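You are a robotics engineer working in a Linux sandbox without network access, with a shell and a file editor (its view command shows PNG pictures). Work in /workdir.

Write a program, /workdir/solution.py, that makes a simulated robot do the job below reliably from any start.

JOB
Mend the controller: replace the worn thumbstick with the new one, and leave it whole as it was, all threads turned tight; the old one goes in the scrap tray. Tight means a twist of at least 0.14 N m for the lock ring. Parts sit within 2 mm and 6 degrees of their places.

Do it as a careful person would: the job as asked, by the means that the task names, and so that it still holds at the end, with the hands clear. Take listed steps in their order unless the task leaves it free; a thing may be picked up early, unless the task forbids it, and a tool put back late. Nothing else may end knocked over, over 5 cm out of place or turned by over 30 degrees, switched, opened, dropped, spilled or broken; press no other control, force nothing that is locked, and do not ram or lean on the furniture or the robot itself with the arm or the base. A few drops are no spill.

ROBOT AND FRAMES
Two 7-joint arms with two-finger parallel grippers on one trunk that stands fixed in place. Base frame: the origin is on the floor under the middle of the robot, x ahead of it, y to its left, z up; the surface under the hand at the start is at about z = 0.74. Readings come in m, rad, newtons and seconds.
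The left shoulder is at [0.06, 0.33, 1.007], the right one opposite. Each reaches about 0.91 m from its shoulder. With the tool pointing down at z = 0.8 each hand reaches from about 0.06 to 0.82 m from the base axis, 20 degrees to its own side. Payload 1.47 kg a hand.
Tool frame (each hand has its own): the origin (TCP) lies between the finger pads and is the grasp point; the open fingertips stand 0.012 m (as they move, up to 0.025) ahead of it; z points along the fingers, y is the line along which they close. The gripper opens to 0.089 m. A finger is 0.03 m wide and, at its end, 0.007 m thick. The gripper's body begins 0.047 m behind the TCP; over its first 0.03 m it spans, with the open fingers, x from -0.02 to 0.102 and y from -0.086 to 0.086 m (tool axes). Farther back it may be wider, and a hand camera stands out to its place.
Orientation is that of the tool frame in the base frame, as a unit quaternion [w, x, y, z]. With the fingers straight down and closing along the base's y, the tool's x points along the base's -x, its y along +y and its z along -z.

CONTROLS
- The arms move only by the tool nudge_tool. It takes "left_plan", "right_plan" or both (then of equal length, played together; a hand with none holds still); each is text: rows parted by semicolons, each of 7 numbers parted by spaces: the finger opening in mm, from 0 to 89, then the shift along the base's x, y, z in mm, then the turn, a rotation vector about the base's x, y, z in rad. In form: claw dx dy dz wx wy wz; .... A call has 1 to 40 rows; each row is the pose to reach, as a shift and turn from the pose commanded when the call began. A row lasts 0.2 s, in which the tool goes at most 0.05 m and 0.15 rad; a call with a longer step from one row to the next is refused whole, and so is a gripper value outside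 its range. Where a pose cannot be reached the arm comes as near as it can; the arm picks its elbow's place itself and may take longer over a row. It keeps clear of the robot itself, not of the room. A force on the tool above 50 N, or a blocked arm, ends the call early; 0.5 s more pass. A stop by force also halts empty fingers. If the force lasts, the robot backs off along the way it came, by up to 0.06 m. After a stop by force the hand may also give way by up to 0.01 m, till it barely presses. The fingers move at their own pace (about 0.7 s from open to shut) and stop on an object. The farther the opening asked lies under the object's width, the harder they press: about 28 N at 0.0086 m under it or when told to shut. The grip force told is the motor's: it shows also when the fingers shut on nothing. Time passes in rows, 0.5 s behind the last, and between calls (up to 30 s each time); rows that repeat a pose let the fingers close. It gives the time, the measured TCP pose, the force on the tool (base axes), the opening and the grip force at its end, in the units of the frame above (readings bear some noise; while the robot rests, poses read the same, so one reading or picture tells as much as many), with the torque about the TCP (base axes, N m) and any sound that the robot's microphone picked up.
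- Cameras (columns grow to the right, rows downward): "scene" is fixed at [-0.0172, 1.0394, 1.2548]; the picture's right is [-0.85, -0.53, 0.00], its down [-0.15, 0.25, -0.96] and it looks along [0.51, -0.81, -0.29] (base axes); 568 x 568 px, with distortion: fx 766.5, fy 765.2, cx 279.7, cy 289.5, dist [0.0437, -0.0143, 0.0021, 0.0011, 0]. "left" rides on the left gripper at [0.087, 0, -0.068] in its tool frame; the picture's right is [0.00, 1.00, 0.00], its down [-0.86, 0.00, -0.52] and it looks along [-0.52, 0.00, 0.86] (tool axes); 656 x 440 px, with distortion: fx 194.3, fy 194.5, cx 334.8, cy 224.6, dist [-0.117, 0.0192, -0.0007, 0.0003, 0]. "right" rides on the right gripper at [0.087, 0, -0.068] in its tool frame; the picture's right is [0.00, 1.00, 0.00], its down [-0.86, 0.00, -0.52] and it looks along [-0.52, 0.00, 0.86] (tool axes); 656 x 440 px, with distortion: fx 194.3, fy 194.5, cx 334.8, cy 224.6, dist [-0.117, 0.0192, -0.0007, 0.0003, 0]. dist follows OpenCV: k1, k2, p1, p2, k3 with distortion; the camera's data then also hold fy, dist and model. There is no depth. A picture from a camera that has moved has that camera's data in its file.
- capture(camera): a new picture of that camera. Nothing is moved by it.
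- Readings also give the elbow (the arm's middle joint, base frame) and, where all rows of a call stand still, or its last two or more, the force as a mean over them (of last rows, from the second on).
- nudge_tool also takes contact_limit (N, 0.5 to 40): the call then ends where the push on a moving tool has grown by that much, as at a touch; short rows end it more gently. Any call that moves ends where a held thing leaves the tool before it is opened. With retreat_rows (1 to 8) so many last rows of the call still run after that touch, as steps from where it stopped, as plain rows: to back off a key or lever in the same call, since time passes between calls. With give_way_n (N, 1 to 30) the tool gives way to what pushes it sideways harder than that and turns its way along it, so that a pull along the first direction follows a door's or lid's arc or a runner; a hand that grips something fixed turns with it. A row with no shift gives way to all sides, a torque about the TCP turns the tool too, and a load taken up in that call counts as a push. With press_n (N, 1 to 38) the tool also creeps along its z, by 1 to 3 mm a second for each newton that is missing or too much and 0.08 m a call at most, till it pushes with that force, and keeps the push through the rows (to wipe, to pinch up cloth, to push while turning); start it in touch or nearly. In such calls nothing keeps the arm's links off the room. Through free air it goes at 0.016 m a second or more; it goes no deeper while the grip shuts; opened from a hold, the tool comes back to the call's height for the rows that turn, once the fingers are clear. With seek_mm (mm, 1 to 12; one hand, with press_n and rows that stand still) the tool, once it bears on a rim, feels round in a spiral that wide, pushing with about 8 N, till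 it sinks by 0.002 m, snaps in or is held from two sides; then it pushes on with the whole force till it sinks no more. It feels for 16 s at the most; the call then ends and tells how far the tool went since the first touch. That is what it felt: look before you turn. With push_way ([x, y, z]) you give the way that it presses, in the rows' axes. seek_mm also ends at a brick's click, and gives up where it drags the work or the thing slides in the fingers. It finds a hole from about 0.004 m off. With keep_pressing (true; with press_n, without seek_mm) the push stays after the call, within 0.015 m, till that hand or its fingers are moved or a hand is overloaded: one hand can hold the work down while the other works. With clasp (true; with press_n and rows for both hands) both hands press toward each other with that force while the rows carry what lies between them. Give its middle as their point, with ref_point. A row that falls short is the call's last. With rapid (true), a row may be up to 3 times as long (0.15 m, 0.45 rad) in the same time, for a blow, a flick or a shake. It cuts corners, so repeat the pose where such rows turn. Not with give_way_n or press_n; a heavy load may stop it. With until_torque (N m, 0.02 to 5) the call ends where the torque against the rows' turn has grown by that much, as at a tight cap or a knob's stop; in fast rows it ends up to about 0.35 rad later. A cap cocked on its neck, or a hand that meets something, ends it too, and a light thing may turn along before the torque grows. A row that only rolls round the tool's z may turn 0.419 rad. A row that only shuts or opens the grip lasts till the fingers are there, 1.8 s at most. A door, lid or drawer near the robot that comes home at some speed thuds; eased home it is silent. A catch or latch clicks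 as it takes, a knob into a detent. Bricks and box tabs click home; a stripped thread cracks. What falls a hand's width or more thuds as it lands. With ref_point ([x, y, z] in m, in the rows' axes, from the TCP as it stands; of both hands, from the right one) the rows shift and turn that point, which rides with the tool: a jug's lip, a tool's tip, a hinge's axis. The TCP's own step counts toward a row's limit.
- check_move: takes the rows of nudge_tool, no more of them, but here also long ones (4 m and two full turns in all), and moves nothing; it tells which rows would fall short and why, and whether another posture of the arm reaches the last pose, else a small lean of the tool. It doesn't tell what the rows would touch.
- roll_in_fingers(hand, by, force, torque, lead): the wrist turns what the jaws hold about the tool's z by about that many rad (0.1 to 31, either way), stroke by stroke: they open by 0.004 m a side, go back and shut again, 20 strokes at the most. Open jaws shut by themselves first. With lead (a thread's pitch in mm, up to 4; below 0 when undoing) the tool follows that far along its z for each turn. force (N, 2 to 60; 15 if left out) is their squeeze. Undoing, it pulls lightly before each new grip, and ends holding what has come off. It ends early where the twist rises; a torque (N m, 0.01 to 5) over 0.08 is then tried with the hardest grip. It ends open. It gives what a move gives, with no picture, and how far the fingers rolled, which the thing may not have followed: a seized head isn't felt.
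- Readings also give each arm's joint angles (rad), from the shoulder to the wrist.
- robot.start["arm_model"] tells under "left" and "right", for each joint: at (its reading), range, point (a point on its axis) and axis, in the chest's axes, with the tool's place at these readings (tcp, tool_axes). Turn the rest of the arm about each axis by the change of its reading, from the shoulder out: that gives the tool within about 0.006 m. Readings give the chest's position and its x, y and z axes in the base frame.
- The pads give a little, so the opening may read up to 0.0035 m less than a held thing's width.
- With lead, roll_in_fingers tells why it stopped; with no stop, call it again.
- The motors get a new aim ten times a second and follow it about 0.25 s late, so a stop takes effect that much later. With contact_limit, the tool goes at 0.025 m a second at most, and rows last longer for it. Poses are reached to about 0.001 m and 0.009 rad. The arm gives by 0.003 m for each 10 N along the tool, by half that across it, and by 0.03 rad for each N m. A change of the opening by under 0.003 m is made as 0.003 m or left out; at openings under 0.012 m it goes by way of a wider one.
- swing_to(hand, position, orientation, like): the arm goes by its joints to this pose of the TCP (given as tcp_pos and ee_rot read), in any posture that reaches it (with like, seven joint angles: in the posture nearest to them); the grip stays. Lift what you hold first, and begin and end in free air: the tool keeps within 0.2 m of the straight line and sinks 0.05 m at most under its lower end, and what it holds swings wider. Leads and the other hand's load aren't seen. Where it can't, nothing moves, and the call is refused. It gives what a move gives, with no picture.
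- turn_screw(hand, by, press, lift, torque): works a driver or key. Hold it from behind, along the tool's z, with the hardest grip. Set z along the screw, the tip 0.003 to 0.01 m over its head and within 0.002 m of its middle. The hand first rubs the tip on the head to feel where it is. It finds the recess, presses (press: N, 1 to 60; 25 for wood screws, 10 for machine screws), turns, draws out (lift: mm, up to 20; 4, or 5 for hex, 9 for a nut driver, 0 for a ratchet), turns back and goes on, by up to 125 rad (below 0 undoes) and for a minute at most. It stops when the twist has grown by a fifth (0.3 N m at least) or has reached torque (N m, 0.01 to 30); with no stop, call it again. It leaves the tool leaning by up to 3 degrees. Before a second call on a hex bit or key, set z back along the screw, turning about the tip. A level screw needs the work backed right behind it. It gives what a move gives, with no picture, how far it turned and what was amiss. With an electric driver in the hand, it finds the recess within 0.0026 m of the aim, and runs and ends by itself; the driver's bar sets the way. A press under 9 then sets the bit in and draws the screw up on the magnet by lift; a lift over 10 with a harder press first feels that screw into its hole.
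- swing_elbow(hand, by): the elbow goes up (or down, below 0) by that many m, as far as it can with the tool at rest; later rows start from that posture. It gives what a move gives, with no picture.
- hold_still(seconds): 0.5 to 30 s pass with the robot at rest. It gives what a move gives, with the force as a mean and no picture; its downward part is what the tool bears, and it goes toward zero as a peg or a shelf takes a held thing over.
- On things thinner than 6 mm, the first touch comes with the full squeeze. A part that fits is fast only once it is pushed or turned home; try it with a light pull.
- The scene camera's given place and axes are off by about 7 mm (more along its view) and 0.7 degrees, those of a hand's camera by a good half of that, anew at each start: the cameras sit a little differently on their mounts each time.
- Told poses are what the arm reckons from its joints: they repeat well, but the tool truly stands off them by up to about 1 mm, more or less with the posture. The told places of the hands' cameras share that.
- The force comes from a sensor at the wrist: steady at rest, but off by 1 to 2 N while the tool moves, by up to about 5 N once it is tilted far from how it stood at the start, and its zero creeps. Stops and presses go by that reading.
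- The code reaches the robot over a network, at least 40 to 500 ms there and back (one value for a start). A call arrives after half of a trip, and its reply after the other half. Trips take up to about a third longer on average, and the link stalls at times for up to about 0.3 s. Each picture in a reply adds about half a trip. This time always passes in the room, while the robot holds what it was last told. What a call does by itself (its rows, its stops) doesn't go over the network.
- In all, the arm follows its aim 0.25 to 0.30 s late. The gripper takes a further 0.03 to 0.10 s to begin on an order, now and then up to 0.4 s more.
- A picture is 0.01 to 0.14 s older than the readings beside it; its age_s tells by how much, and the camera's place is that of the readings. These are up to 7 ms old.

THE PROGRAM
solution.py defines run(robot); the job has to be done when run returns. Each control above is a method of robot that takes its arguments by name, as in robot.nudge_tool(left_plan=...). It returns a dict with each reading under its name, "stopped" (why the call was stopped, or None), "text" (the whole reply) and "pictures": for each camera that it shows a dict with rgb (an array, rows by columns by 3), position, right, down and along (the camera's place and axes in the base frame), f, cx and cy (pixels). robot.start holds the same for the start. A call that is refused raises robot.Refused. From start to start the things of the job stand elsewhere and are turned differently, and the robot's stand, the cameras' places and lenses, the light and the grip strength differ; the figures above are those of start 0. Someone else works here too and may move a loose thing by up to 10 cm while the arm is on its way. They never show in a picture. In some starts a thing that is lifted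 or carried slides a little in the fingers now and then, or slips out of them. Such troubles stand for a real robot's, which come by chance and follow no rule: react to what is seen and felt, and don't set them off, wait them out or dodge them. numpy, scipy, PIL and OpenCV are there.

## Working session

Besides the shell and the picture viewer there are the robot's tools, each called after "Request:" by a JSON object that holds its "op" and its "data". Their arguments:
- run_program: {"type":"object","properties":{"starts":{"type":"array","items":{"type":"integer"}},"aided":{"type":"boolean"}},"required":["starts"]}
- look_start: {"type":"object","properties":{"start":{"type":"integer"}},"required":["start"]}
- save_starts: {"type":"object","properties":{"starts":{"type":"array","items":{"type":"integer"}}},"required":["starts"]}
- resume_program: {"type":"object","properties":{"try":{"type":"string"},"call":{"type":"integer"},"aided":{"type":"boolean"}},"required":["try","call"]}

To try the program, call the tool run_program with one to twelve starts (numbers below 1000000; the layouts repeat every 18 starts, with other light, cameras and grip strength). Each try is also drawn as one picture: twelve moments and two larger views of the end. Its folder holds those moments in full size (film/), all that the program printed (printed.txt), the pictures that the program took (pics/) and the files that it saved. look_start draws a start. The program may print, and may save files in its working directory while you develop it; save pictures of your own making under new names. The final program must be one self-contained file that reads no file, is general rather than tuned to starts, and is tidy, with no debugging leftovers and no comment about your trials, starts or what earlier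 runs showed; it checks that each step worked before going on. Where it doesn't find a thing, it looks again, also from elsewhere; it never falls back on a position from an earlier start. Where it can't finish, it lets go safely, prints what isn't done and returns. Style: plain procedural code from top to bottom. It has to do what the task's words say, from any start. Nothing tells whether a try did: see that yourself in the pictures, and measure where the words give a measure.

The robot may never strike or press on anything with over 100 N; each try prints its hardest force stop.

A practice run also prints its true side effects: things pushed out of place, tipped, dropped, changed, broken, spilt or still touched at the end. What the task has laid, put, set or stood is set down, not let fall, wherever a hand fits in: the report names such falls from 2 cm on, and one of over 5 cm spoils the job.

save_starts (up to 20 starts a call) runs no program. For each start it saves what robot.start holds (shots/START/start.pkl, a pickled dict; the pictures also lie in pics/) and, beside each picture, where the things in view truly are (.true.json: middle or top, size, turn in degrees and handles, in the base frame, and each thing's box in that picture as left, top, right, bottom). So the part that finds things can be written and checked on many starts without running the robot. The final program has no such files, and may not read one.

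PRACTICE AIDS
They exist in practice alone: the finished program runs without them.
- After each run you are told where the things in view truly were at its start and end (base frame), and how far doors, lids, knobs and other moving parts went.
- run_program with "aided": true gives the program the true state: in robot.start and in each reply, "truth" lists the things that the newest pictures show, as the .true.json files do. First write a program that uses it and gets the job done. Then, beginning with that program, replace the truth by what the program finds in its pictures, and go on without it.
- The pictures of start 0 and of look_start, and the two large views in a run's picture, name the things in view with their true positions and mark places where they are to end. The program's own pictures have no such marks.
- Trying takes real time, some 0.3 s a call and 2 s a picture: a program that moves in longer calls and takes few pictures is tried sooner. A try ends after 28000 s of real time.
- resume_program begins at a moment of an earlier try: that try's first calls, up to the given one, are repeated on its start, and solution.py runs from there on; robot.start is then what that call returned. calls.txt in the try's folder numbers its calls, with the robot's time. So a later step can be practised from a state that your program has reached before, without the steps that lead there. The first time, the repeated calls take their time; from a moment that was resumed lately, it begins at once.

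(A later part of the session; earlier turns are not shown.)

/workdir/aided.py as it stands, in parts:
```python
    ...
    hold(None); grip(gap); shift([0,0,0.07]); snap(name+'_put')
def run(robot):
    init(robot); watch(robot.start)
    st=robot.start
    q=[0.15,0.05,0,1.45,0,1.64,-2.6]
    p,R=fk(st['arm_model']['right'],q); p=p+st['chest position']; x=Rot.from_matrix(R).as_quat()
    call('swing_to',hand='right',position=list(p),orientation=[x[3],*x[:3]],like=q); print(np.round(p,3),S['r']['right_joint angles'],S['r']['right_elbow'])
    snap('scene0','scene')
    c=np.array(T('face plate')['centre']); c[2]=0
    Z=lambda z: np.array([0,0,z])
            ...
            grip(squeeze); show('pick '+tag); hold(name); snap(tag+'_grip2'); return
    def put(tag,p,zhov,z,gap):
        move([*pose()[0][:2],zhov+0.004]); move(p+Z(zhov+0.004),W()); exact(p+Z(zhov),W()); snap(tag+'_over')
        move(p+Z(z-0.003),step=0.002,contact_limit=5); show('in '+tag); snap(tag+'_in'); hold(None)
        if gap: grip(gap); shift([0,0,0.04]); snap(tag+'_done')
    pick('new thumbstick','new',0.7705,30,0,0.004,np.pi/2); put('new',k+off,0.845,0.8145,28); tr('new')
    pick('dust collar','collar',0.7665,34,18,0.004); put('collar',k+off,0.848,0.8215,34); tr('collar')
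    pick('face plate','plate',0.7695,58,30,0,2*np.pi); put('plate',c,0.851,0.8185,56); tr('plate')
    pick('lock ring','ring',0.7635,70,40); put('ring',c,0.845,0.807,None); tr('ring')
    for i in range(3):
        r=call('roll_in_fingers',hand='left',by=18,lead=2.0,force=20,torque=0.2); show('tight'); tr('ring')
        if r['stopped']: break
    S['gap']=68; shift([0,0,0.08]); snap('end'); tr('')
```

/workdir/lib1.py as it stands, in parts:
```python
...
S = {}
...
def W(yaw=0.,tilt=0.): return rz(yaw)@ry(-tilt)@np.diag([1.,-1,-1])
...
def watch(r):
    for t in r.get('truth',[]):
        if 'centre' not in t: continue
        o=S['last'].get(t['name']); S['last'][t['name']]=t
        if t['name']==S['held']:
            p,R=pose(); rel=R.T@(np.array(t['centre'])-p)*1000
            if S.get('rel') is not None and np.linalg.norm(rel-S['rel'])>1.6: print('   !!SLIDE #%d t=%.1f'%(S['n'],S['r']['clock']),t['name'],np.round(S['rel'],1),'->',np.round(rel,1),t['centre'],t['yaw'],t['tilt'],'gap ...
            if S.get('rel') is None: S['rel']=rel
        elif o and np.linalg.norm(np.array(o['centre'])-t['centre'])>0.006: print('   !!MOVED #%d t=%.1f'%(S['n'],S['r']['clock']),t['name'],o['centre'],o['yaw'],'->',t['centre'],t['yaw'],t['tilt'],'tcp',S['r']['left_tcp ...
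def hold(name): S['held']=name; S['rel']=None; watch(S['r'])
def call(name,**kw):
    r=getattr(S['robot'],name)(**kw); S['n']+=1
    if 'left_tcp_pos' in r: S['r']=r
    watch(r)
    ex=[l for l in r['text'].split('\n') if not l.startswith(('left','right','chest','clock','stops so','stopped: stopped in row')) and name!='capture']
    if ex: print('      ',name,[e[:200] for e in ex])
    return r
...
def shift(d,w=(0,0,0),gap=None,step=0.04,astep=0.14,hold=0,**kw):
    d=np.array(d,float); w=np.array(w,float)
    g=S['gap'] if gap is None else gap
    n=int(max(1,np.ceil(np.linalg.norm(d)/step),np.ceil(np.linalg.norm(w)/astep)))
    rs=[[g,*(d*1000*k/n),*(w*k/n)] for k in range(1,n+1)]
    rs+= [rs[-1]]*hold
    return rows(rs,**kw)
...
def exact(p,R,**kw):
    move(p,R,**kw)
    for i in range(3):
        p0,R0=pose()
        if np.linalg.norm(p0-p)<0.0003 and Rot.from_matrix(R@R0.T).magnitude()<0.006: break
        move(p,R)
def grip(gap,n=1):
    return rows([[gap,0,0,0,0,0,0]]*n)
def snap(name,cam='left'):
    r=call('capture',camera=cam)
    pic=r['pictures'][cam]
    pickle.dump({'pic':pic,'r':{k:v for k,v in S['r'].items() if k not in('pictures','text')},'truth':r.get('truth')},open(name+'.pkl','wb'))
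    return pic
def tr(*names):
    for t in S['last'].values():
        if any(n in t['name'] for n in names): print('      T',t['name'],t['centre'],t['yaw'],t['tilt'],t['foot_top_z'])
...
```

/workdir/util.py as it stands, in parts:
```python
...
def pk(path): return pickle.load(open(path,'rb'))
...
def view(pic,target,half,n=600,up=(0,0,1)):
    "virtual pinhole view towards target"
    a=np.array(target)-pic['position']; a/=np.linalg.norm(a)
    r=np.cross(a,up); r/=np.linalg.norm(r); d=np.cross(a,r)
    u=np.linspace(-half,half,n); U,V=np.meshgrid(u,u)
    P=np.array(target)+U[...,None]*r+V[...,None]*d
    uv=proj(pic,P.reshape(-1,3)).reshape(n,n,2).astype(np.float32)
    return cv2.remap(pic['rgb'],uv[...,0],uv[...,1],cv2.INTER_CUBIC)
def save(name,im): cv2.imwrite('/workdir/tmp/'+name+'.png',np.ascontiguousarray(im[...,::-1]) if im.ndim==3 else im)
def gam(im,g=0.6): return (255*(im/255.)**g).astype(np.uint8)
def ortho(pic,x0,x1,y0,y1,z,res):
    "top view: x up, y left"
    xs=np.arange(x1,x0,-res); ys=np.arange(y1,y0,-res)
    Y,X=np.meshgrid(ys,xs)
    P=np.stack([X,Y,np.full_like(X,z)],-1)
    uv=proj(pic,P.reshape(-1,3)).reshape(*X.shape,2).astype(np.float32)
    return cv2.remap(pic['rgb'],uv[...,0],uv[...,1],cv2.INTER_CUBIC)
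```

Request:
{"op": "resume_program", "data": {"try": "008_start1", "call": 221, "aided": true}}

```text
start 1: the program ran to its end; ended at 526 s after 32 calls; force stops 0; side effects: service ring is still touched; picture: runs/009_start1/film.png
truly, at the start (base frame, m): new thumbstick middle [0.581, -0.005, 0.756], turned 81.0 degrees; face plate middle [0.625, 0.14, 0.798], turned -90.0 degrees; lock ring middle [0.625, 0.14, 0.788], turned -90.0 degrees; worn thumbstick middle [0.632, 0.14, 0.8], turned -90.0 degrees; scrap tray top [0.642, -0.126, 0.744], turned 78.0 degrees
truly, at the end (base frame, m): new thumbstick middle [0.632, 0.14, 0.801], turned 90.0 degrees; face plate middle [0.625, 0.14, 0.798], turned -90.0 degrees; lock ring middle [0.625, 0.14, 0.788], turned -92.0 degrees; worn thumbstick middle [0.64, -0.125, 0.76], turned -128.0 degrees; scrap tray top [0.642, -0.126, 0.744], turned 78.0 degrees; leaflet middle [0.863, 0.057, 0.873], turned -106.0 degrees; scrap tray middle [0.642, -0.126, 0.753], turned 78.0 degrees
undo 0.333 [-0.1, 0.06, -0.18] -89.0 [0.625, 0.14, 0.788] None
undo 0.34 [-0.18, 0.05, -0.2] -88.0 [0.625, 0.14, 0.788] None
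undo 0.349 [-0.25, -0.04, -0.22] -88.0 [0.625, 0.14, 0.788] None
undo 0.36 [-0.25, -0.05, -0.24] -87.0 [0.625, 0.14, 0.788] None
undo 0.372 [-0.25, 0.0, -0.22] -87.0 [0.625, 0.14, 0.788] None
undo 0.382 [-0.27, -0.02, -0.24] -86.0 [0.625, 0.14, 0.788] None
undo 0.426 [-0.21, -0.05, -0.19] -83.0 [0.625, 0.14, 0.788] None
undo 0.473 [-0.31, -0.05, -0.19] -80.0 [0.625, 0.14, 0.788] None
undo 0.522 [-0.21, -0.07, -0.16] -77.0 [0.625, 0.14, 0.788] None
       nudge_tool ['stopped in row 10 (left hand): the torque grew by the amount asked; the commanded pose is now the measured one']
until 0.454 [0.02, 0.04, -0.09] -82.0 [0.625, 0.14, 0.788] stopped in row 10 (left hand): the torque grew by the amount asked; the commanded pose is now the measured one
tight 0.45 [0.06, 0.03, 0.15] -82.0 [0.625, 0.14, 0.788] None
tight 0.431 [0.05, 0.04, 0.21] -83.0 [0.625, 0.14, 0.788] None
tight 0.422 [0.05, 0.03, 0.22] -84.0 [0.625, 0.14, 0.788] None
tight 0.407 [0.07, 0.04, 0.22] -85.0 [0.625, 0.14, 0.788] None
tight 0.396 [0.06, 0.06, 0.22] -85.0 [0.625, 0.14, 0.788] None
tight 0.382 [0.04, 0.08, 0.24] -86.0 [0.625, 0.14, 0.788] None
tight 0.368 [0.07, 0.05, 0.24] -87.0 [0.625, 0.14, 0.788] None
tight 0.353 [0.05, 0.05, 0.24] -88.0 [0.625, 0.14, 0.788] None
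tight 0.339 [0.03, 0.03, 0.25] -89.0 [0.625, 0.14, 0.788] None
tight 0.325 [0.04, 0.05, 0.25] -90.0 [0.625, 0.14, 0.788] None
tight 0.311 [0.05, 0.07, 0.23] -90.0 [0.625, 0.14, 0.788] None
tight 0.297 [0.06, 0.05, 0.26] -91.0 [0.625, 0.14, 0.788] None
tight 0.286 [0.07, 0.06, 0.26] -92.0 [0.625, 0.14, 0.788] None
tight 0.276 [0.04, 0.06, 0.46] -92.0 [0.625, 0.14, 0.788] None
tight 0.264 [0.05, 0.08, 0.44] -92.0 [0.625, 0.14, 0.788] None
tight 0.246 [0.05, 0.06, 0.42] -92.0 [0.625, 0.14, 0.788] None
tight 0.232 [0.03, 0.03, 0.39] -92.0 [0.625, 0.14, 0.788] None
tight 0.218 [0.05, 0.04, 0.35] -92.0 [0.625, 0.14, 0.788] None
tight 0.204 [0.04, 0.05, 0.35] -92.0 [0.625, 0.14, 0.788] None
tight 0.185 [0.08, 0.04, 0.23] -92.0 [0.625, 0.14, 0.788] None
tight 0.176 [0.06, 0.04, 0.23] -92.0 [0.625, 0.14, 0.788] None
tight 0.162 [0.07, 0.04, 0.21] -92.0 [0.625, 0.14, 0.788] None
```

```bash
cd /workdir; python3 - <<'E'
a=open('aided.py').read()
a=a.replace("""put('ring',c,0.845,0.807,None); tr('ring')
""","""put('ring',c,0.845,0.807,None); tr('ring')
    grip(68); snap('ring_sat'); tr('ring'); exact(c+Z(0.8085),W())
""")
a=a.replace("def run(robot):","def job(robot):")
a+='''
class Lost(Exception): pass
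def run(robot):
    try: job(robot)
    except Lost:
        call('hold_still',seconds=1); snap('lost0'); snap('lost_scene','scene'); shift([0,0,0.08]); snap('lost1'); tr('')
    LOG.close()
'''
open('aided.py','w').write(a)
l=open('lib1.py').read()
l=l.replace("S = {}\n","S = {}\nimport builtins\nLOG=open('log.txt','w')\ndef print(*a):\n    builtins.print(*a,file=LOG,flush=True)\n    if a and str(a[0]).startswith('   !!'): builtins.print(*a)\n")
l=l.replace("np.linalg.norm(rel-S['rel'])>1.6","np.linalg.norm(rel-S['rel'])>2.0")
l=l.replace("    if ex: print","    if S['held'] and name=='nudge_tool' and (S['r']['left_finger_gap']<0.005 or S['r']['left_grasp_force']<2): print('   !!LOST',S['held'],ex,r['stopped']); S['held']=None; raise Lost()\n    if ex: print")
l=l.replace(">0.006: print('   !!MOVED",">0.012: print('   !!MOVED")
open('lib1.py','w').write(l)
E
cat lib1.py aided.py > solution.py
```

```text
(no output)
```

Request:
{"op": "run_program", "data": {"starts": [0,2,5,7,8,13,14,17], "aided": true}}

```text
start 0: the program ran to its end; ended at 360 s after 215 calls; force stops 0; side effects: none; picture: runs/010_start0/film.png
truly, at the start (base frame, m): new thumbstick middle [0.713, 0.22, 0.756], turned 160.0 degrees; face plate middle [0.675, 0.14, 0.798], turned -90.0 degrees; lock ring middle [0.675, 0.14, 0.788], turned -90.0 degrees; worn thumbstick middle [0.682, 0.14, 0.8], turned -90.0 degrees; scrap tray top [0.581, -0.006, 0.744], turned -85.0 degrees; scrap tray middle [0.581, -0.006, 0.753], turned -85.0 degrees
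truly, at the end (base frame, m): new thumbstick middle [0.682, 0.14, 0.801], turned -180.0 degrees; face plate middle [0.675, 0.14, 0.798], turned -89.0 degrees; lock ring middle [0.675, 0.14, 0.788], turned -84.0 degrees; worn thumbstick middle [0.577, -0.003, 0.76], turned -123.0 degrees; scrap tray top [0.581, -0.006, 0.744], turned -85.0 degrees; scrap tray middle [0.581, -0.006, 0.753], turned -85.0 degrees; leaflet middle [0.908, 0.118, 0.873], turned -84.0 degrees

start 2: the program ran to its end; ended at 369 s after 221 calls; force stops 0; side effects: none; picture: runs/010_start2/film.png
truly, at the start (base frame, m): new thumbstick middle [0.535, 0.025, 0.756], turned 61.0 degrees; face plate middle [0.625, 0.09, 0.798], turned -90.0 degrees; lock ring middle [0.625, 0.09, 0.788], turned -90.0 degrees; worn thumbstick middle [0.632, 0.09, 0.8], turned -90.0 degrees; scrap tray top [0.601, -0.104, 0.744], turned -43.0 degrees; scrap tray middle [0.601, -0.104, 0.753], turned -43.0 degrees
truly, at the end (base frame, m): new thumbstick middle [0.632, 0.09, 0.801], turned 90.0 degrees; face plate middle [0.625, 0.09, 0.798], turned -90.0 degrees; lock ring middle [0.625, 0.09, 0.788], turned -102.0 degrees; worn thumbstick middle [0.597, -0.103, 0.76], turned -129.0 degrees; scrap tray top [0.601, -0.104, 0.744], turned -43.0 degrees; scrap tray middle [0.601, -0.104, 0.753], turned -43.0 degrees; leaflet middle [0.869, -0.048, 0.873], turned -99.0 degrees
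   !!MOVED #141 t=230.7 dust collar [0.442, 0.2, 0.744] -90.0 -> [0.487, 0.245, 0.744] -90.0 0 tcp [0.4471, 0.2, 0.8021]
   !!MOVED #142 t=231.7 dust collar [0.487, 0.245, 0.744] -90.0 -> [0.505, 0.262, 0.744] -90.0 0 tcp [0.4454, 0.1999, 0.8017]

start 5: the program ran to its end; ended at 325 s after 215 calls; force stops 0; side effects: none; picture: runs/010_start5/film.png
truly, at the start (base frame, m): new thumbstick middle [0.706, -0.094, 0.756], turned -179.0 degrees; face plate middle [0.625, -0.01, 0.798], turned -90.0 degrees; lock ring middle [0.625, -0.01, 0.788], turned -90.0 degrees; worn thumbstick middle [0.632, -0.01, 0.8], turned -90.0 degrees; scrap tray top [0.65, -0.195, 0.744], turned -91.0 degrees; scrap tray middle [0.65, -0.195, 0.753], turned -91.0 degrees
truly, at the end (base frame, m): new thumbstick middle [0.632, -0.01, 0.8], turned -180.0 degrees; face plate middle [0.625, -0.01, 0.798], turned -91.0 degrees; lock ring middle [0.625, -0.01, 0.788], turned -82.0 degrees; worn thumbstick middle [0.65, -0.196, 0.76], turned -131.0 degrees; scrap tray top [0.65, -0.195, 0.744], turned -91.0 degrees; scrap tray middle [0.65, -0.195, 0.753], turned -91.0 degrees; leaflet middle [0.846, -0.091, 0.873], turned -95.0 degrees
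   !!SLIDE #37 t=108.1 lock ring [-0.2  1.6 19. ] -> [ 1.  -0.1 19.1] [0.625, -0.01, 0.832] -86.0 0 gap 0.0542
   !!MOVED #104 t=170.1 new thumbstick [0.706, -0.094, 0.756] -179.0 -> [0.719, -0.05, 0.756] -179.0 0 tcp [0.7005, -0.0902, 0.817]

start 7: the program ran to its end; ended at 330 s after 211 calls; force stops 0; side effects: none; picture: runs/010_start7/film.png
truly, at the start (base frame, m): new thumbstick middle [0.775, 0.024, 0.756], turned -179.0 degrees; face plate middle [0.725, 0.14, 0.798], turned -90.0 degrees; lock ring middle [0.725, 0.14, 0.788], turned -90.0 degrees; worn thumbstick middle [0.732, 0.14, 0.8], turned -90.0 degrees; scrap tray top [0.691, -0.106, 0.744], turned 3.0 degrees; scrap tray middle [0.691, -0.106, 0.753], turned 3.0 degrees
truly, at the end (base frame, m): new thumbstick middle [0.732, 0.14, 0.801], turned -180.0 degrees; face plate middle [0.725, 0.14, 0.798], turned -90.0 degrees; lock ring middle [0.725, 0.14, 0.788], turned -84.0 degrees; worn thumbstick middle [0.691, -0.106, 0.76], turned -124.0 degrees; scrap tray top [0.692, -0.106, 0.744], turned 3.0 degrees; leaflet middle [0.945, 0.032, 0.873], turned -97.0 degrees; scrap tray middle [0.692, -0.106, 0.753], turned 3.0 degrees

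start 8: the program ran to its end; ended at 165 s after 80 calls; force stops 0; side effects: none; picture: runs/010_start8/film.png
truly, at the start (base frame, m): new thumbstick middle [0.651, -0.017, 0.756], turned -159.0 degrees; dust collar middle [0.632, 0.04, 0.799], turned -90.0 degrees; face plate middle [0.625, 0.04, 0.798], turned -90.0 degrees; lock ring middle [0.625, 0.04, 0.788], turned -90.0 degrees; worn thumbstick middle [0.632, 0.04, 0.8], turned -90.0 degrees; scrap tray top [0.608, -0.154, 0.744], turned -105.0 degrees; scrap tray middle [0.608, -0.154, 0.753], turned -105.0 degrees
truly, at the end (base frame, m): new thumbstick middle [0.651, -0.017, 0.756], turned -159.0 degrees; dust collar middle [0.43, 0.145, 0.744], turned -123.0 degrees; face plate middle [0.537, 0.149, 0.749], turned -90.0 degrees; lock ring middle [0.626, 0.151, 0.746], turned -90.0 degrees; worn thumbstick middle [0.632, 0.04, 0.801], turned -90.0 degrees; scrap tray top [0.608, -0.154, 0.744], turned -105.0 degrees; scrap tray middle [0.608, -0.154, 0.753], turned -105.0 degrees
   !!SLIDE #75 t=161.0 dust collar [-4.   0.1 22.4] -> [-15.7   4.4 107.2] [0.429, 0.145, 0.744] -123.0 2 gap 0.0176
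   !!LOST dust collar ['stopped in row 6 (left hand): the held thing left the tool; the commanded pose is now the measured one'] stopped in row 6 (left hand): the held thing left the tool; the commanded pose is now the measured one

start 13: the program ran to its end; ended at 346 s after 215 calls; force stops 0; side effects: none; picture: runs/010_start13/film.png
truly, at the start (base frame, m): new thumbstick middle [0.705, -0.013, 0.756], turned 165.0 degrees; face plate middle [0.675, 0.04, 0.798], turned -90.0 degrees; lock ring middle [0.675, 0.04, 0.788], turned -90.0 degrees; worn thumbstick middle [0.682, 0.04, 0.8], turned -90.0 degrees; scrap tray top [0.613, -0.089, 0.744], turned 88.0 degrees; scrap tray middle [0.613, -0.089, 0.753], turned 88.0 degrees
truly, at the end (base frame, m): new thumbstick middle [0.682, 0.041, 0.801], turned -180.0 degrees; face plate middle [0.675, 0.04, 0.798], turned -90.0 degrees; lock ring middle [0.675, 0.04, 0.788], turned -82.0 degrees; worn thumbstick middle [0.611, -0.086, 0.76], turned -128.0 degrees; scrap tray top [0.613, -0.089, 0.744], turned 88.0 degrees; scrap tray middle [0.613, -0.089, 0.753], turned 88.0 degrees; leaflet middle [0.916, 0.118, 0.873], turned -99.0 degrees
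   !!SLIDE #152 t=227.3 dust collar [-3.7 -0.3 23.1] -> [-3.4 -0.5 20.7] [0.49, 0.149, 0.831] -74.0 0 gap 0.0208

start 14: the program ran to its end; ended at 370 s after 215 calls; force stops 0; side effects: none; picture: runs/010_start14/film.png
truly, at the start (base frame, m): new thumbstick middle [0.614, -0.181, 0.756], turned -102.0 degrees; face plate middle [0.625, 0.04, 0.798], turned -90.0 degrees; lock ring middle [0.625, 0.04, 0.788], turned -90.0 degrees; worn thumbstick middle [0.632, 0.04, 0.8], turned -90.0 degrees; scrap tray top [0.465, -0.114, 0.744], turned -113.0 degrees; scrap tray middle [0.465, -0.114, 0.753], turned -113.0 degrees
truly, at the end (base frame, m): new thumbstick middle [0.632, 0.04, 0.8], turned -90.0 degrees; face plate middle [0.625, 0.04, 0.798], turned -90.0 degrees; lock ring middle [0.625, 0.04, 0.788], turned -85.0 degrees; worn thumbstick middle [0.463, -0.111, 0.76], turned -138.0 degrees; scrap tray top [0.465, -0.114, 0.744], turned -113.0 degrees; scrap tray middle [0.465, -0.114, 0.753], turned -113.0 degrees; leaflet middle [0.913, -0.04, 0.873], turned -93.0 degrees
   !!SLIDE #37 t=114.6 lock ring [ 0.5  1.2 17.3] -> [ 1.  -1.2 17.5] [0.625, 0.039, 0.834] -83.0 1 gap 0.0544

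start 17: the program ran to its end; ended at 393 s after 212 calls; force stops 0; side effects: none; picture: runs/010_start17/film.png
truly, at the start (base frame, m): new thumbstick middle [0.571, -0.076, 0.756], turned -140.0 degrees; face plate middle [0.675, 0.04, 0.798], turned -90.0 degrees; lock ring middle [0.675, 0.04, 0.788], turned -90.0 degrees; worn thumbstick middle [0.682, 0.04, 0.8], turned -90.0 degrees; scrap tray top [0.697, -0.173, 0.744], turned -96.0 degrees; scrap tray middle [0.697, -0.173, 0.753], turned -96.0 degrees
truly, at the end (base frame, m): new thumbstick middle [0.682, 0.04, 0.801], turned -180.0 degrees; face plate middle [0.676, 0.04, 0.798], turned -90.0 degrees; lock ring middle [0.675, 0.04, 0.788], turned -82.0 degrees; worn thumbstick middle [0.679, -0.151, 0.752], turned -143.0 degrees; scrap tray top [0.697, -0.173, 0.744], turned -96.0 degrees; leaflet middle [0.909, 0.053, 0.873], turned -91.0 degrees; scrap tray middle [0.697, -0.173, 0.753], turned -96.0 degrees
   !!MOVED #99 t=196.3 worn thumbstick [0.689, -0.166, 0.762] -129.0 -> [0.681, -0.15, 0.752] -144.0 95 tcp [0.6849, -0.1633, 0.7769]
```

```bash
cd /workdir; du -sh runs; df -h . | tail -1; for s in 0 2 5 7 13 14 17; do echo == $s; grep -h "^in \|^tight\|roll_in\|^undo\|^tray\|^cap\|sound\|short\|hardest" runs/010_start$s/log.txt | cut -c1-135; done | grep -v "^undo" | head -90; tail -22 runs/010_start8/log.txt | head -12| cut -c1-200
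```

```text
805M	runs
/dev/vda        252G  2.2G   79G   3% /
== 0
       roll_in_fingers ['fingers rolled: -15.533', 'strokes: 6', 'stopped: it has come off its thread and is still held']
tray #94 t=172.4 [580.1  -5.9 869.4] [ 0.002 -0.002 -0.572] F [-0.3, -0.4, 0.4] Tz 0.0 gap 0.0167 27.6  q7 -0.489 
tray down #98 t=176.9 [581.6  -6.2 774.4] [-0.002  0.004 -0.572] F [-0.3, -0.1, 0.6] Tz 0.0 gap 0.0167 28.4 stopped in row 8 (left hand
cap #108 t=188.4 [713.7 219.8 787.8] [ 0.     0.002 -0.166] F [-0.2, 0.2, 0.3] Tz 0.0 gap 0.0136 27.7  q7 -0.456 
in new #136 t=220.0 [686.1 140.3 819.3] [-0.006  0.    -0.004] F [-0.3, 0.1, 0.2] Tz 0.0 gap 0.0167 27.7 stopped in row 16 (left hand):
in collar #159 t=244.5 [686.1 139.5 821.3] [-0.002 -0.004 -0.002] F [-1.1, 0.1, 3.6] Tz 0.0 gap 0.0217 18.6  q7 -0.173 
in plate #182 t=270.0 [675.5 140.1 818.5] [-0.008  0.     0.002] F [-0.1, 0.3, 0.7] Tz -0.01 gap 0.0418 27.6 stopped in row 18 (left ha
in ring #205 t=296.4 [674.6 140.3 809.4] [0. 0. 0.] F [-0.4, -0.2, 0.5] Tz 0.0 gap 0.0542 27.9 stopped in row 21 (left hand): the force
       roll_in_fingers ['fingers rolled: 12.444', 'strokes: 7', 'stopped: the twist at the wrist rose to the torque asked for']
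tight #213 t=358.1 [674.8 140.4 804.8] [ 0.    -0.006  0.026] F [-0.4, -0.2, 0.2] Tz 0.0 gap 0.0685 0.1 the twist at the wrist rose to 
== 2
       roll_in_fingers ['fingers rolled: -15.359', 'strokes: 6', 'stopped: it has come off its thread and is still held']
tray #92 t=176.7 [ 601.5 -103.1  871.3] [-0.014 -0.02  -0.679] F [0.2, 0.4, -0.3] Tz 0.0 gap 0.0168 28.1  q7 0.049 
tray down #96 t=182.5 [ 599.6 -104.9  774.8] [-0.002 -0.012 -0.679] F [0.2, 0.2, 0.2] Tz 0.01 gap 0.0168 27.4 stopped in row 8 (left ha
cap #106 t=192.4 [534.4  25.4 787.5] [ 0.    -0.002 -0.574] F [0.2, 0.3, 0.0] Tz 0.01 gap 0.0141 27.9  q7 0.07 
in new #134 t=224.3 [636.1  90.  814.5] [ 0.    -0.006  0.   ] F [0.1, 0.4, 0.2] Tz 0.01 gap 0.0168 27.8 stopped in row 18 (left hand):
in collar #165 t=256.9 [636.5  89.6 822.3] [-0.004 -0.002  0.004] F [0.2, 0.1, 0.3] Tz 0.01 gap 0.0216 16.7 stopped in row 16 (left han
in plate #188 t=284.1 [625.1  89.8 818.8] [0.004 0.006 0.   ] F [0.2, 0.6, 0.5] Tz 0.0 gap 0.042 28.8 stopped in row 19 (left hand): th
in ring #211 t=311.8 [625.   90.1 809.8] [0.006 0.    0.002] F [1.2, 1.2, -3.3] Tz 0.01 gap 0.0543 28.1 stopped in row 20 (left hand): 
       roll_in_fingers ['fingers rolled: 12.025', 'strokes: 6', 'stopped: the twist at the wrist rose to the torque asked for']
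tight #219 t=367.4 [625.5  90.6 804.4] [-0.003  0.015 -2.327] F [0.5, 0.4, -0.2] Tz 0.02 gap 0.0675 0.0 the twist at the wrist rose to 
== 5
       roll_in_fingers ['fingers rolled: -15.184', 'strokes: 6', 'stopped: it has come off its thread and is still held']
tray #94 t=161.7 [ 650.5 -195.1  870.7] [-0.165 -0.435 -0.716] F [-0.5, 0.2, -0.4] Tz 0.02 gap 0.0172 28.1  q7 0.084 
tray down #98 t=165.6 [ 640.6 -187.7  776.2] [-0.161 -0.431 -0.713] F [-0.3, 0.2, 0.5] Tz 0.02 gap 0.0168 27.5 stopped in row 7 (left h
cap #113 t=178.3 [718.7 -29.9 787.5] [-0.079 -0.298 -0.497] F [-0.2, 0.2, -0.3] Tz 0.0 gap 0.0137 27.5  q7 0.058 
in new #141 t=205.5 [635.8 -10.2 818.2] [-0.002 -0.002  0.   ] F [-0.3, 0.2, -0.4] Tz 0.0 gap 0.0168 28.1 stopped in row 17 (left hand)
in collar #162 t=227.2 [636.  -10.6 821.1] [-0.002 -0.004  0.   ] F [-0.7, 0.5, 3.5] Tz 0.0 gap 0.0215 18.3  q7 0.572 
in plate #185 t=250.3 [625.  -10.2 821.6] [0.004 0.004 0.002] F [-0.3, -0.1, -0.4] Tz 0.0 gap 0.0421 27.4 stopped in row 18 (left hand)
in ring #208 t=273.3 [624.9  -9.9 810.3] [0.002 0.    0.   ] F [0.2, -0.2, 0.0] Tz 0.01 gap 0.0542 27.9 stopped in row 20 (left hand): 
       roll_in_fingers ['fingers rolled: 12.2', 'strokes: 6', 'stopped: the twist at the wrist rose to the torque asked for']
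tight #213 t=324.0 [624.5  -9.5 805.7] [-0.017 -0.    -2.119] F [0.2, -0.2, -0.2] Tz 0.0 gap 0.0683 0.0 the twist at the wrist rose to 
== 7
       roll_in_fingers ['fingers rolled: -15.359', 'strokes: 6', 'stopped: it has come off its thread and is still held']
tray #94 t=162.7 [ 690.6 -105.7  869.1] [-0.106 -0.343 -0.598] F [-0.7, -0.1, 0.5] Tz 0.03 gap 0.0168 26.0  q7 0.058 
tray down #98 t=166.8 [ 683.  -100.8  776.9] [-0.106 -0.339 -0.598] F [-0.3, 0.0, 1.2] Tz 0.03 gap 0.0168 26.3 stopped in row 7 (left h
cap #108 t=175.8 [768.3  27.7 785.8] [-0.077 -0.393 -0.399] F [-0.5, -0.2, 1.0] Tz 0.05 gap 0.014 26.0  q7 0.045 
in new #135 t=207.0 [736.4 140.1 815.2] [0.002 0.002 0.   ] F [-1.1, 0.4, 4.2] Tz -0.01 gap 0.0168 25.8  q7 0.284 
in collar #158 t=228.6 [736.6 139.9 820.8] [ 0.    -0.004  0.   ] F [-0.3, 0.1, 2.7] Tz -0.01 gap 0.0216 17.7  q7 0.284 
in plate #178 t=249.8 [725.2 139.5 818.2] [ 0.    -0.006  0.   ] F [-0.6, 0.3, 4.3] Tz -0.01 gap 0.042 26.2  q7 0.291 
in ring #201 t=276.1 [725.4 139.7 808.9] [0.002 0.004 0.008] F [0.2, -0.1, 1.0] Tz -0.01 gap 0.0543 25.3 stopped in row 20 (left hand):
       roll_in_fingers ['fingers rolled: 11.886', 'strokes: 6', 'stopped: the twist at the wrist rose to the torque asked for']
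tight #209 t=328.7 [725.  140.  804.3] [-1.200e-02  2.000e-03 -2.096e+00] F [-0.1, -0.7, 0.1] Tz 0.0 gap 0.068 0.1 the twist at the wri
== 13
       roll_in_fingers ['fingers rolled: -15.184', 'strokes: 6', 'stopped: it has come off its thread and is still held']
tray #94 t=164.7 [612.6 -88.7 869.1] [-0.004 -0.016 -0.649] F [-0.3, -0.2, 0.3] Tz 0.0 gap 0.0168 27.3  q7 0.058 
tray down #98 t=169.3 [613.1 -88.5 775.1] [-0.006 -0.02  -0.655] F [0.4, -0.1, 0.7] Tz 0.0 gap 0.0168 27.8 stopped in row 8 (left hand)
cap #108 t=179.3 [702.1 -10.4 787. ] [-0.047 -0.18  -0.491] F [0.0, -0.5, 0.0] Tz 0.0 gap 0.014 27.8  q7 0.047 
in new #136 t=211.8 [685.9  39.8 814.6] [ 0.004  0.    -0.006] F [0.1, -0.1, 0.6] Tz 0.0 gap 0.0168 28.3 stopped in row 17 (left hand):
in collar #159 t=238.4 [686.5  40.  819.6] [ 0.    -0.006  0.   ] F [-0.3, 0.0, 3.1] Tz -0.01 gap 0.0208 16.0  q7 0.45 
in plate #182 t=264.2 [676.   40.  819.1] [-0.004 -0.006  0.008] F [0.1, -0.6, 0.9] Tz 0.0 gap 0.042 27.7 stopped in row 18 (left hand)
in ring #205 t=291.3 [675.   39.8 809.6] [-0.002  0.    -0.004] F [0.5, -0.4, 0.6] Tz 0.0 gap 0.0544 28.0 stopped in row 21 (left hand)
       roll_in_fingers ['fingers rolled: 12.06', 'strokes: 6', 'stopped: the twist at the wrist rose to the torque asked for']
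tight #213 t=344.4 [675.5  40.5 807.2] [-2.000e-03  5.000e-03 -2.149e+00] F [0.1, -0.3, 0.2] Tz 0.01 gap 0.0684 0.0 the twist at the wr
== 14
       roll_in_fingers ['fingers rolled: -15.184', 'strokes: 6', 'stopped: it has come off its thread and is still held']
tray #94 t=179.8 [ 465.5 -113.6  869.1] [ 0.002  0.004 -0.83 ] F [0.1, 0.5, 0.3] Tz 0.0 gap 0.0168 27.9  q7 0.094 
tray down #98 t=184.8 [ 465.3 -115.2  774.8] [-0.002  0.002 -0.836] F [0.1, 0.4, 0.7] Tz 0.0 gap 0.0168 27.6 stopped in row 8 (left han
cap #108 t=194.9 [ 610.1 -176.7  786.7] [-0.105 -0.275 -0.739] F [0.2, 0.1, 0.9] Tz -0.01 gap 0.014 27.6  q7 0.101 
in new #136 t=230.3 [635.9  39.3 814.9] [-0.002  0.002  0.   ] F [1.2, -2.3, 0.8] Tz 0.04 gap 0.0172 27.5 stopped in row 17 (left hand)
in collar #159 t=258.1 [636.1  39.3 823.1] [-0.004 -0.008  0.   ] F [0.0, 0.1, 0.9] Tz 0.01 gap 0.0216 16.7 stopped in row 15 (left han
in plate #182 t=285.5 [624.4  40.2 822.2] [ 0.    -0.004  0.   ] F [0.0, -0.4, 0.4] Tz 0.01 gap 0.042 28.4 stopped in row 18 (left hand
in ring #205 t=313.8 [624.7  38.9 809.3] [-0.004  0.006 -0.006] F [0.1, -0.6, 0.7] Tz -0.01 gap 0.0544 28.1 stopped in row 21 (left han
       roll_in_fingers ['fingers rolled: 12.217', 'strokes: 6', 'stopped: the twist at the wrist rose to the torque asked for']
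tight #213 t=368.1 [624.5  38.3 808.2] [-0.01   0.017 -2.093] F [-0.2, -0.4, 0.5] Tz 0.01 gap 0.068 0.2 the twist at the wrist rose to 
== 17
       roll_in_fingers ['fingers rolled: -15.184', 'strokes: 6', 'stopped: it has come off its thread and is still held']
tray #94 t=189.7 [ 696.9 -173.1  870.2] [-0.182 -0.53  -0.652] F [0.3, 0.3, -0.2] Tz -0.03 gap 0.0167 27.6  q7 0.093 
tray down #98 t=195.0 [ 684.9 -163.3  777. ] [-0.184 -0.53  -0.658] F [0.5, 0.4, 0.7] Tz -0.04 gap 0.0167 27.9 stopped in row 7 (left h
cap #108 t=207.0 [570.2 -75.9 787.8] [-0.002  0.006 -0.677] F [0.3, -0.1, 0.4] Tz 0.0 gap 0.0139 28.2  q7 0.072 
in new #136 t=247.2 [685.5  40.  814.8] [ 0.    -0.006  0.002] F [0.1, 0.4, 0.6] Tz 0.0 gap 0.0167 27.8 stopped in row 17 (left hand): 
in collar #159 t=277.5 [686.7  39.7 821.2] [-0.004 -0.002 -0.006] F [-0.6, 0.3, 3.9] Tz -0.01 gap 0.0218 18.2  q7 0.442 
in plate #182 t=308.0 [675.5  40.1 818.4] [ 0.008 -0.004  0.002] F [0.1, 0.0, 0.2] Tz 0.0 gap 0.0422 27.9 stopped in row 18 (left hand)
in ring #205 t=339.5 [675.1  40.3 809.4] [-0.006  0.004  0.002] F [0.6, -0.1, 0.3] Tz 0.01 gap 0.0544 27.3 stopped in row 22 (left hand
       roll_in_fingers ['fingers rolled: 12.025', 'strokes: 6', 'stopped: the twist at the wrist rose to the torque asked for']
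tight #210 t=390.7 [675.   40.2 805.5] [ 0.014 -0.    -2.08 ] F [0.5, 0.5, 0.2] Tz 0.0 gap 0.068 0.1 the twist at the wrist rose to the
[ 0.534 -0.258  1.152] [0.323, 0.052, -0.183, 1.445, 0.014, 1.646, -2.609] [0.127, -0.3182, 1.2967]
over #4 t=8.9 [499.2  49.3 999.5] [0.004 0.004 0.   ] F [-0.1, 0.1, 0.1] Tz 0.0 gap 0.0888 0.1  q7 0.543 
ring #32 t=48.4 [625.1  39.7 805.1] [ 0.     0.004 -0.002] F [-0.1, 0.0, 0.3] Tz -0.01 gap 0.068 0.1  q7 0.346 
       roll_in_fingers ['fingers rolled: -15.184', 'strokes: 6', 'stopped: it has come off its thread and is still held']
undo #34 t=110.7 [624.8  40.  814.9] [-0.005  0.022  2.62 ] F [-0.2, 0.1, 0.0] Tz -0.02 gap 0.0544 23.3 it has come off its thread and is still held q7 2.848 
      T lock ring [0.625, 0.04, 0.797] 60.0 0 [0.791, 0.803]
       nudge_tool ["stopped in row 6 (left hand): the force on the tool changed by as much as was asked; the commanded pose now lies on the row's line, as far along as the tool got"]
down ring #42 t=121.0 [625.6 150.3 764.4] [-0.002 -0.002  0.002] F [-0.1, 0.0, 0.3] Tz -0.01 gap 0.0544 23.5 stopped in row 6 (left hand): the force on the tool changed by as much q7 0.278 
plate #53 t=133.4 [624.1  40.4 818.5] [-0.004  0.004 -0.006] F [-0.2, 0.0, 0.1] Tz 0.0 gap 0.042 23.5  q7 0.456 
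       nudge_tool ["stopped in row 6 (left hand): the force on the tool changed by as much as was asked; the commanded pose now lies on the row's line, as far along as the tool got"]
down plate #60 t=141.6 [535.5 149.3 769.5] [0.006 0.    0.   ] F [0.0, 0.0, 0.4] Tz 0.0 gap 0.042 24.0 stopped in row 6 (left hand): the force on the tool changed by as much q7 0.351 
collar #71 t=156.1 [635.9  40.1 821.4] [-0.002 -0.006  0.   ] F [0.0, -0.1, 0.0] Tz 0.01 gap 0.0216 18.2  q7 0.464 
```

```bash
cd /workdir; python3 -c "
from util import *
D='runs/010_start7/'
c=np.array([0.725,0.14])
def grid(n,z,x0,x1,y0,y1,res,st=0.01):
    im=gam(ortho(pk(D+n+'.pkl')['pic'],c[0]+x0,c[0]+x1,c[1]+y0,c[1]+y1,z,res),0.8).copy()
    for x in np.arange(np.ceil(x0/st)*st,x1,st):
        v=int(round((x1-x)/res)); cv2.line(im,(0,v),(8,v),(255,255,0),1); cv2.putText(im,'%d'%round(x*1000),(10,v+4),0,0.35,(255,255,0),1)
    for y in np.arange(np.ceil(y0/st)*st,y1,st):
        u=int(round((y1-y)/res)); cv2.line(im,(u,0),(u,8),(255,255,0),1); cv2.putText(im,'%d'%round(y*1000),(u-8,20),0,0.35,(255,255,0),1)
    return im
a=grid('cal4',0.746,-0.13,0.05,-0.07,0.07,0.0002); b=grid('cal5',0.746,-0.13,0.05,-0.07,0.07,0.0002)
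save('a',np.hstack([a,b]))
V=lambda n,c,h,up=(0,0,1): view(pk(D+n+'.pkl')['pic'],c,h,n=350,up=up)
def tt(n,name): return [t for t in pk(D+n+'.pkl')['truth'] if t['name']==name][0]['centre']
ims=[]
for tag,name,h in (('new','new thumbstick',0.025),('collar','dust collar',0.025),('plate','face plate',0.04),('ring','lock ring',0.04)):
    ims.append(np.hstack([V(tag+s,tt(tag+s,name),h) for s in ('_see','_hov','_at2','_grip2','_done' if tag!='ring' else '_sat')]))
save('b',gam(np.vstack(ims),0.7))
"
```

```text
(no output)
```

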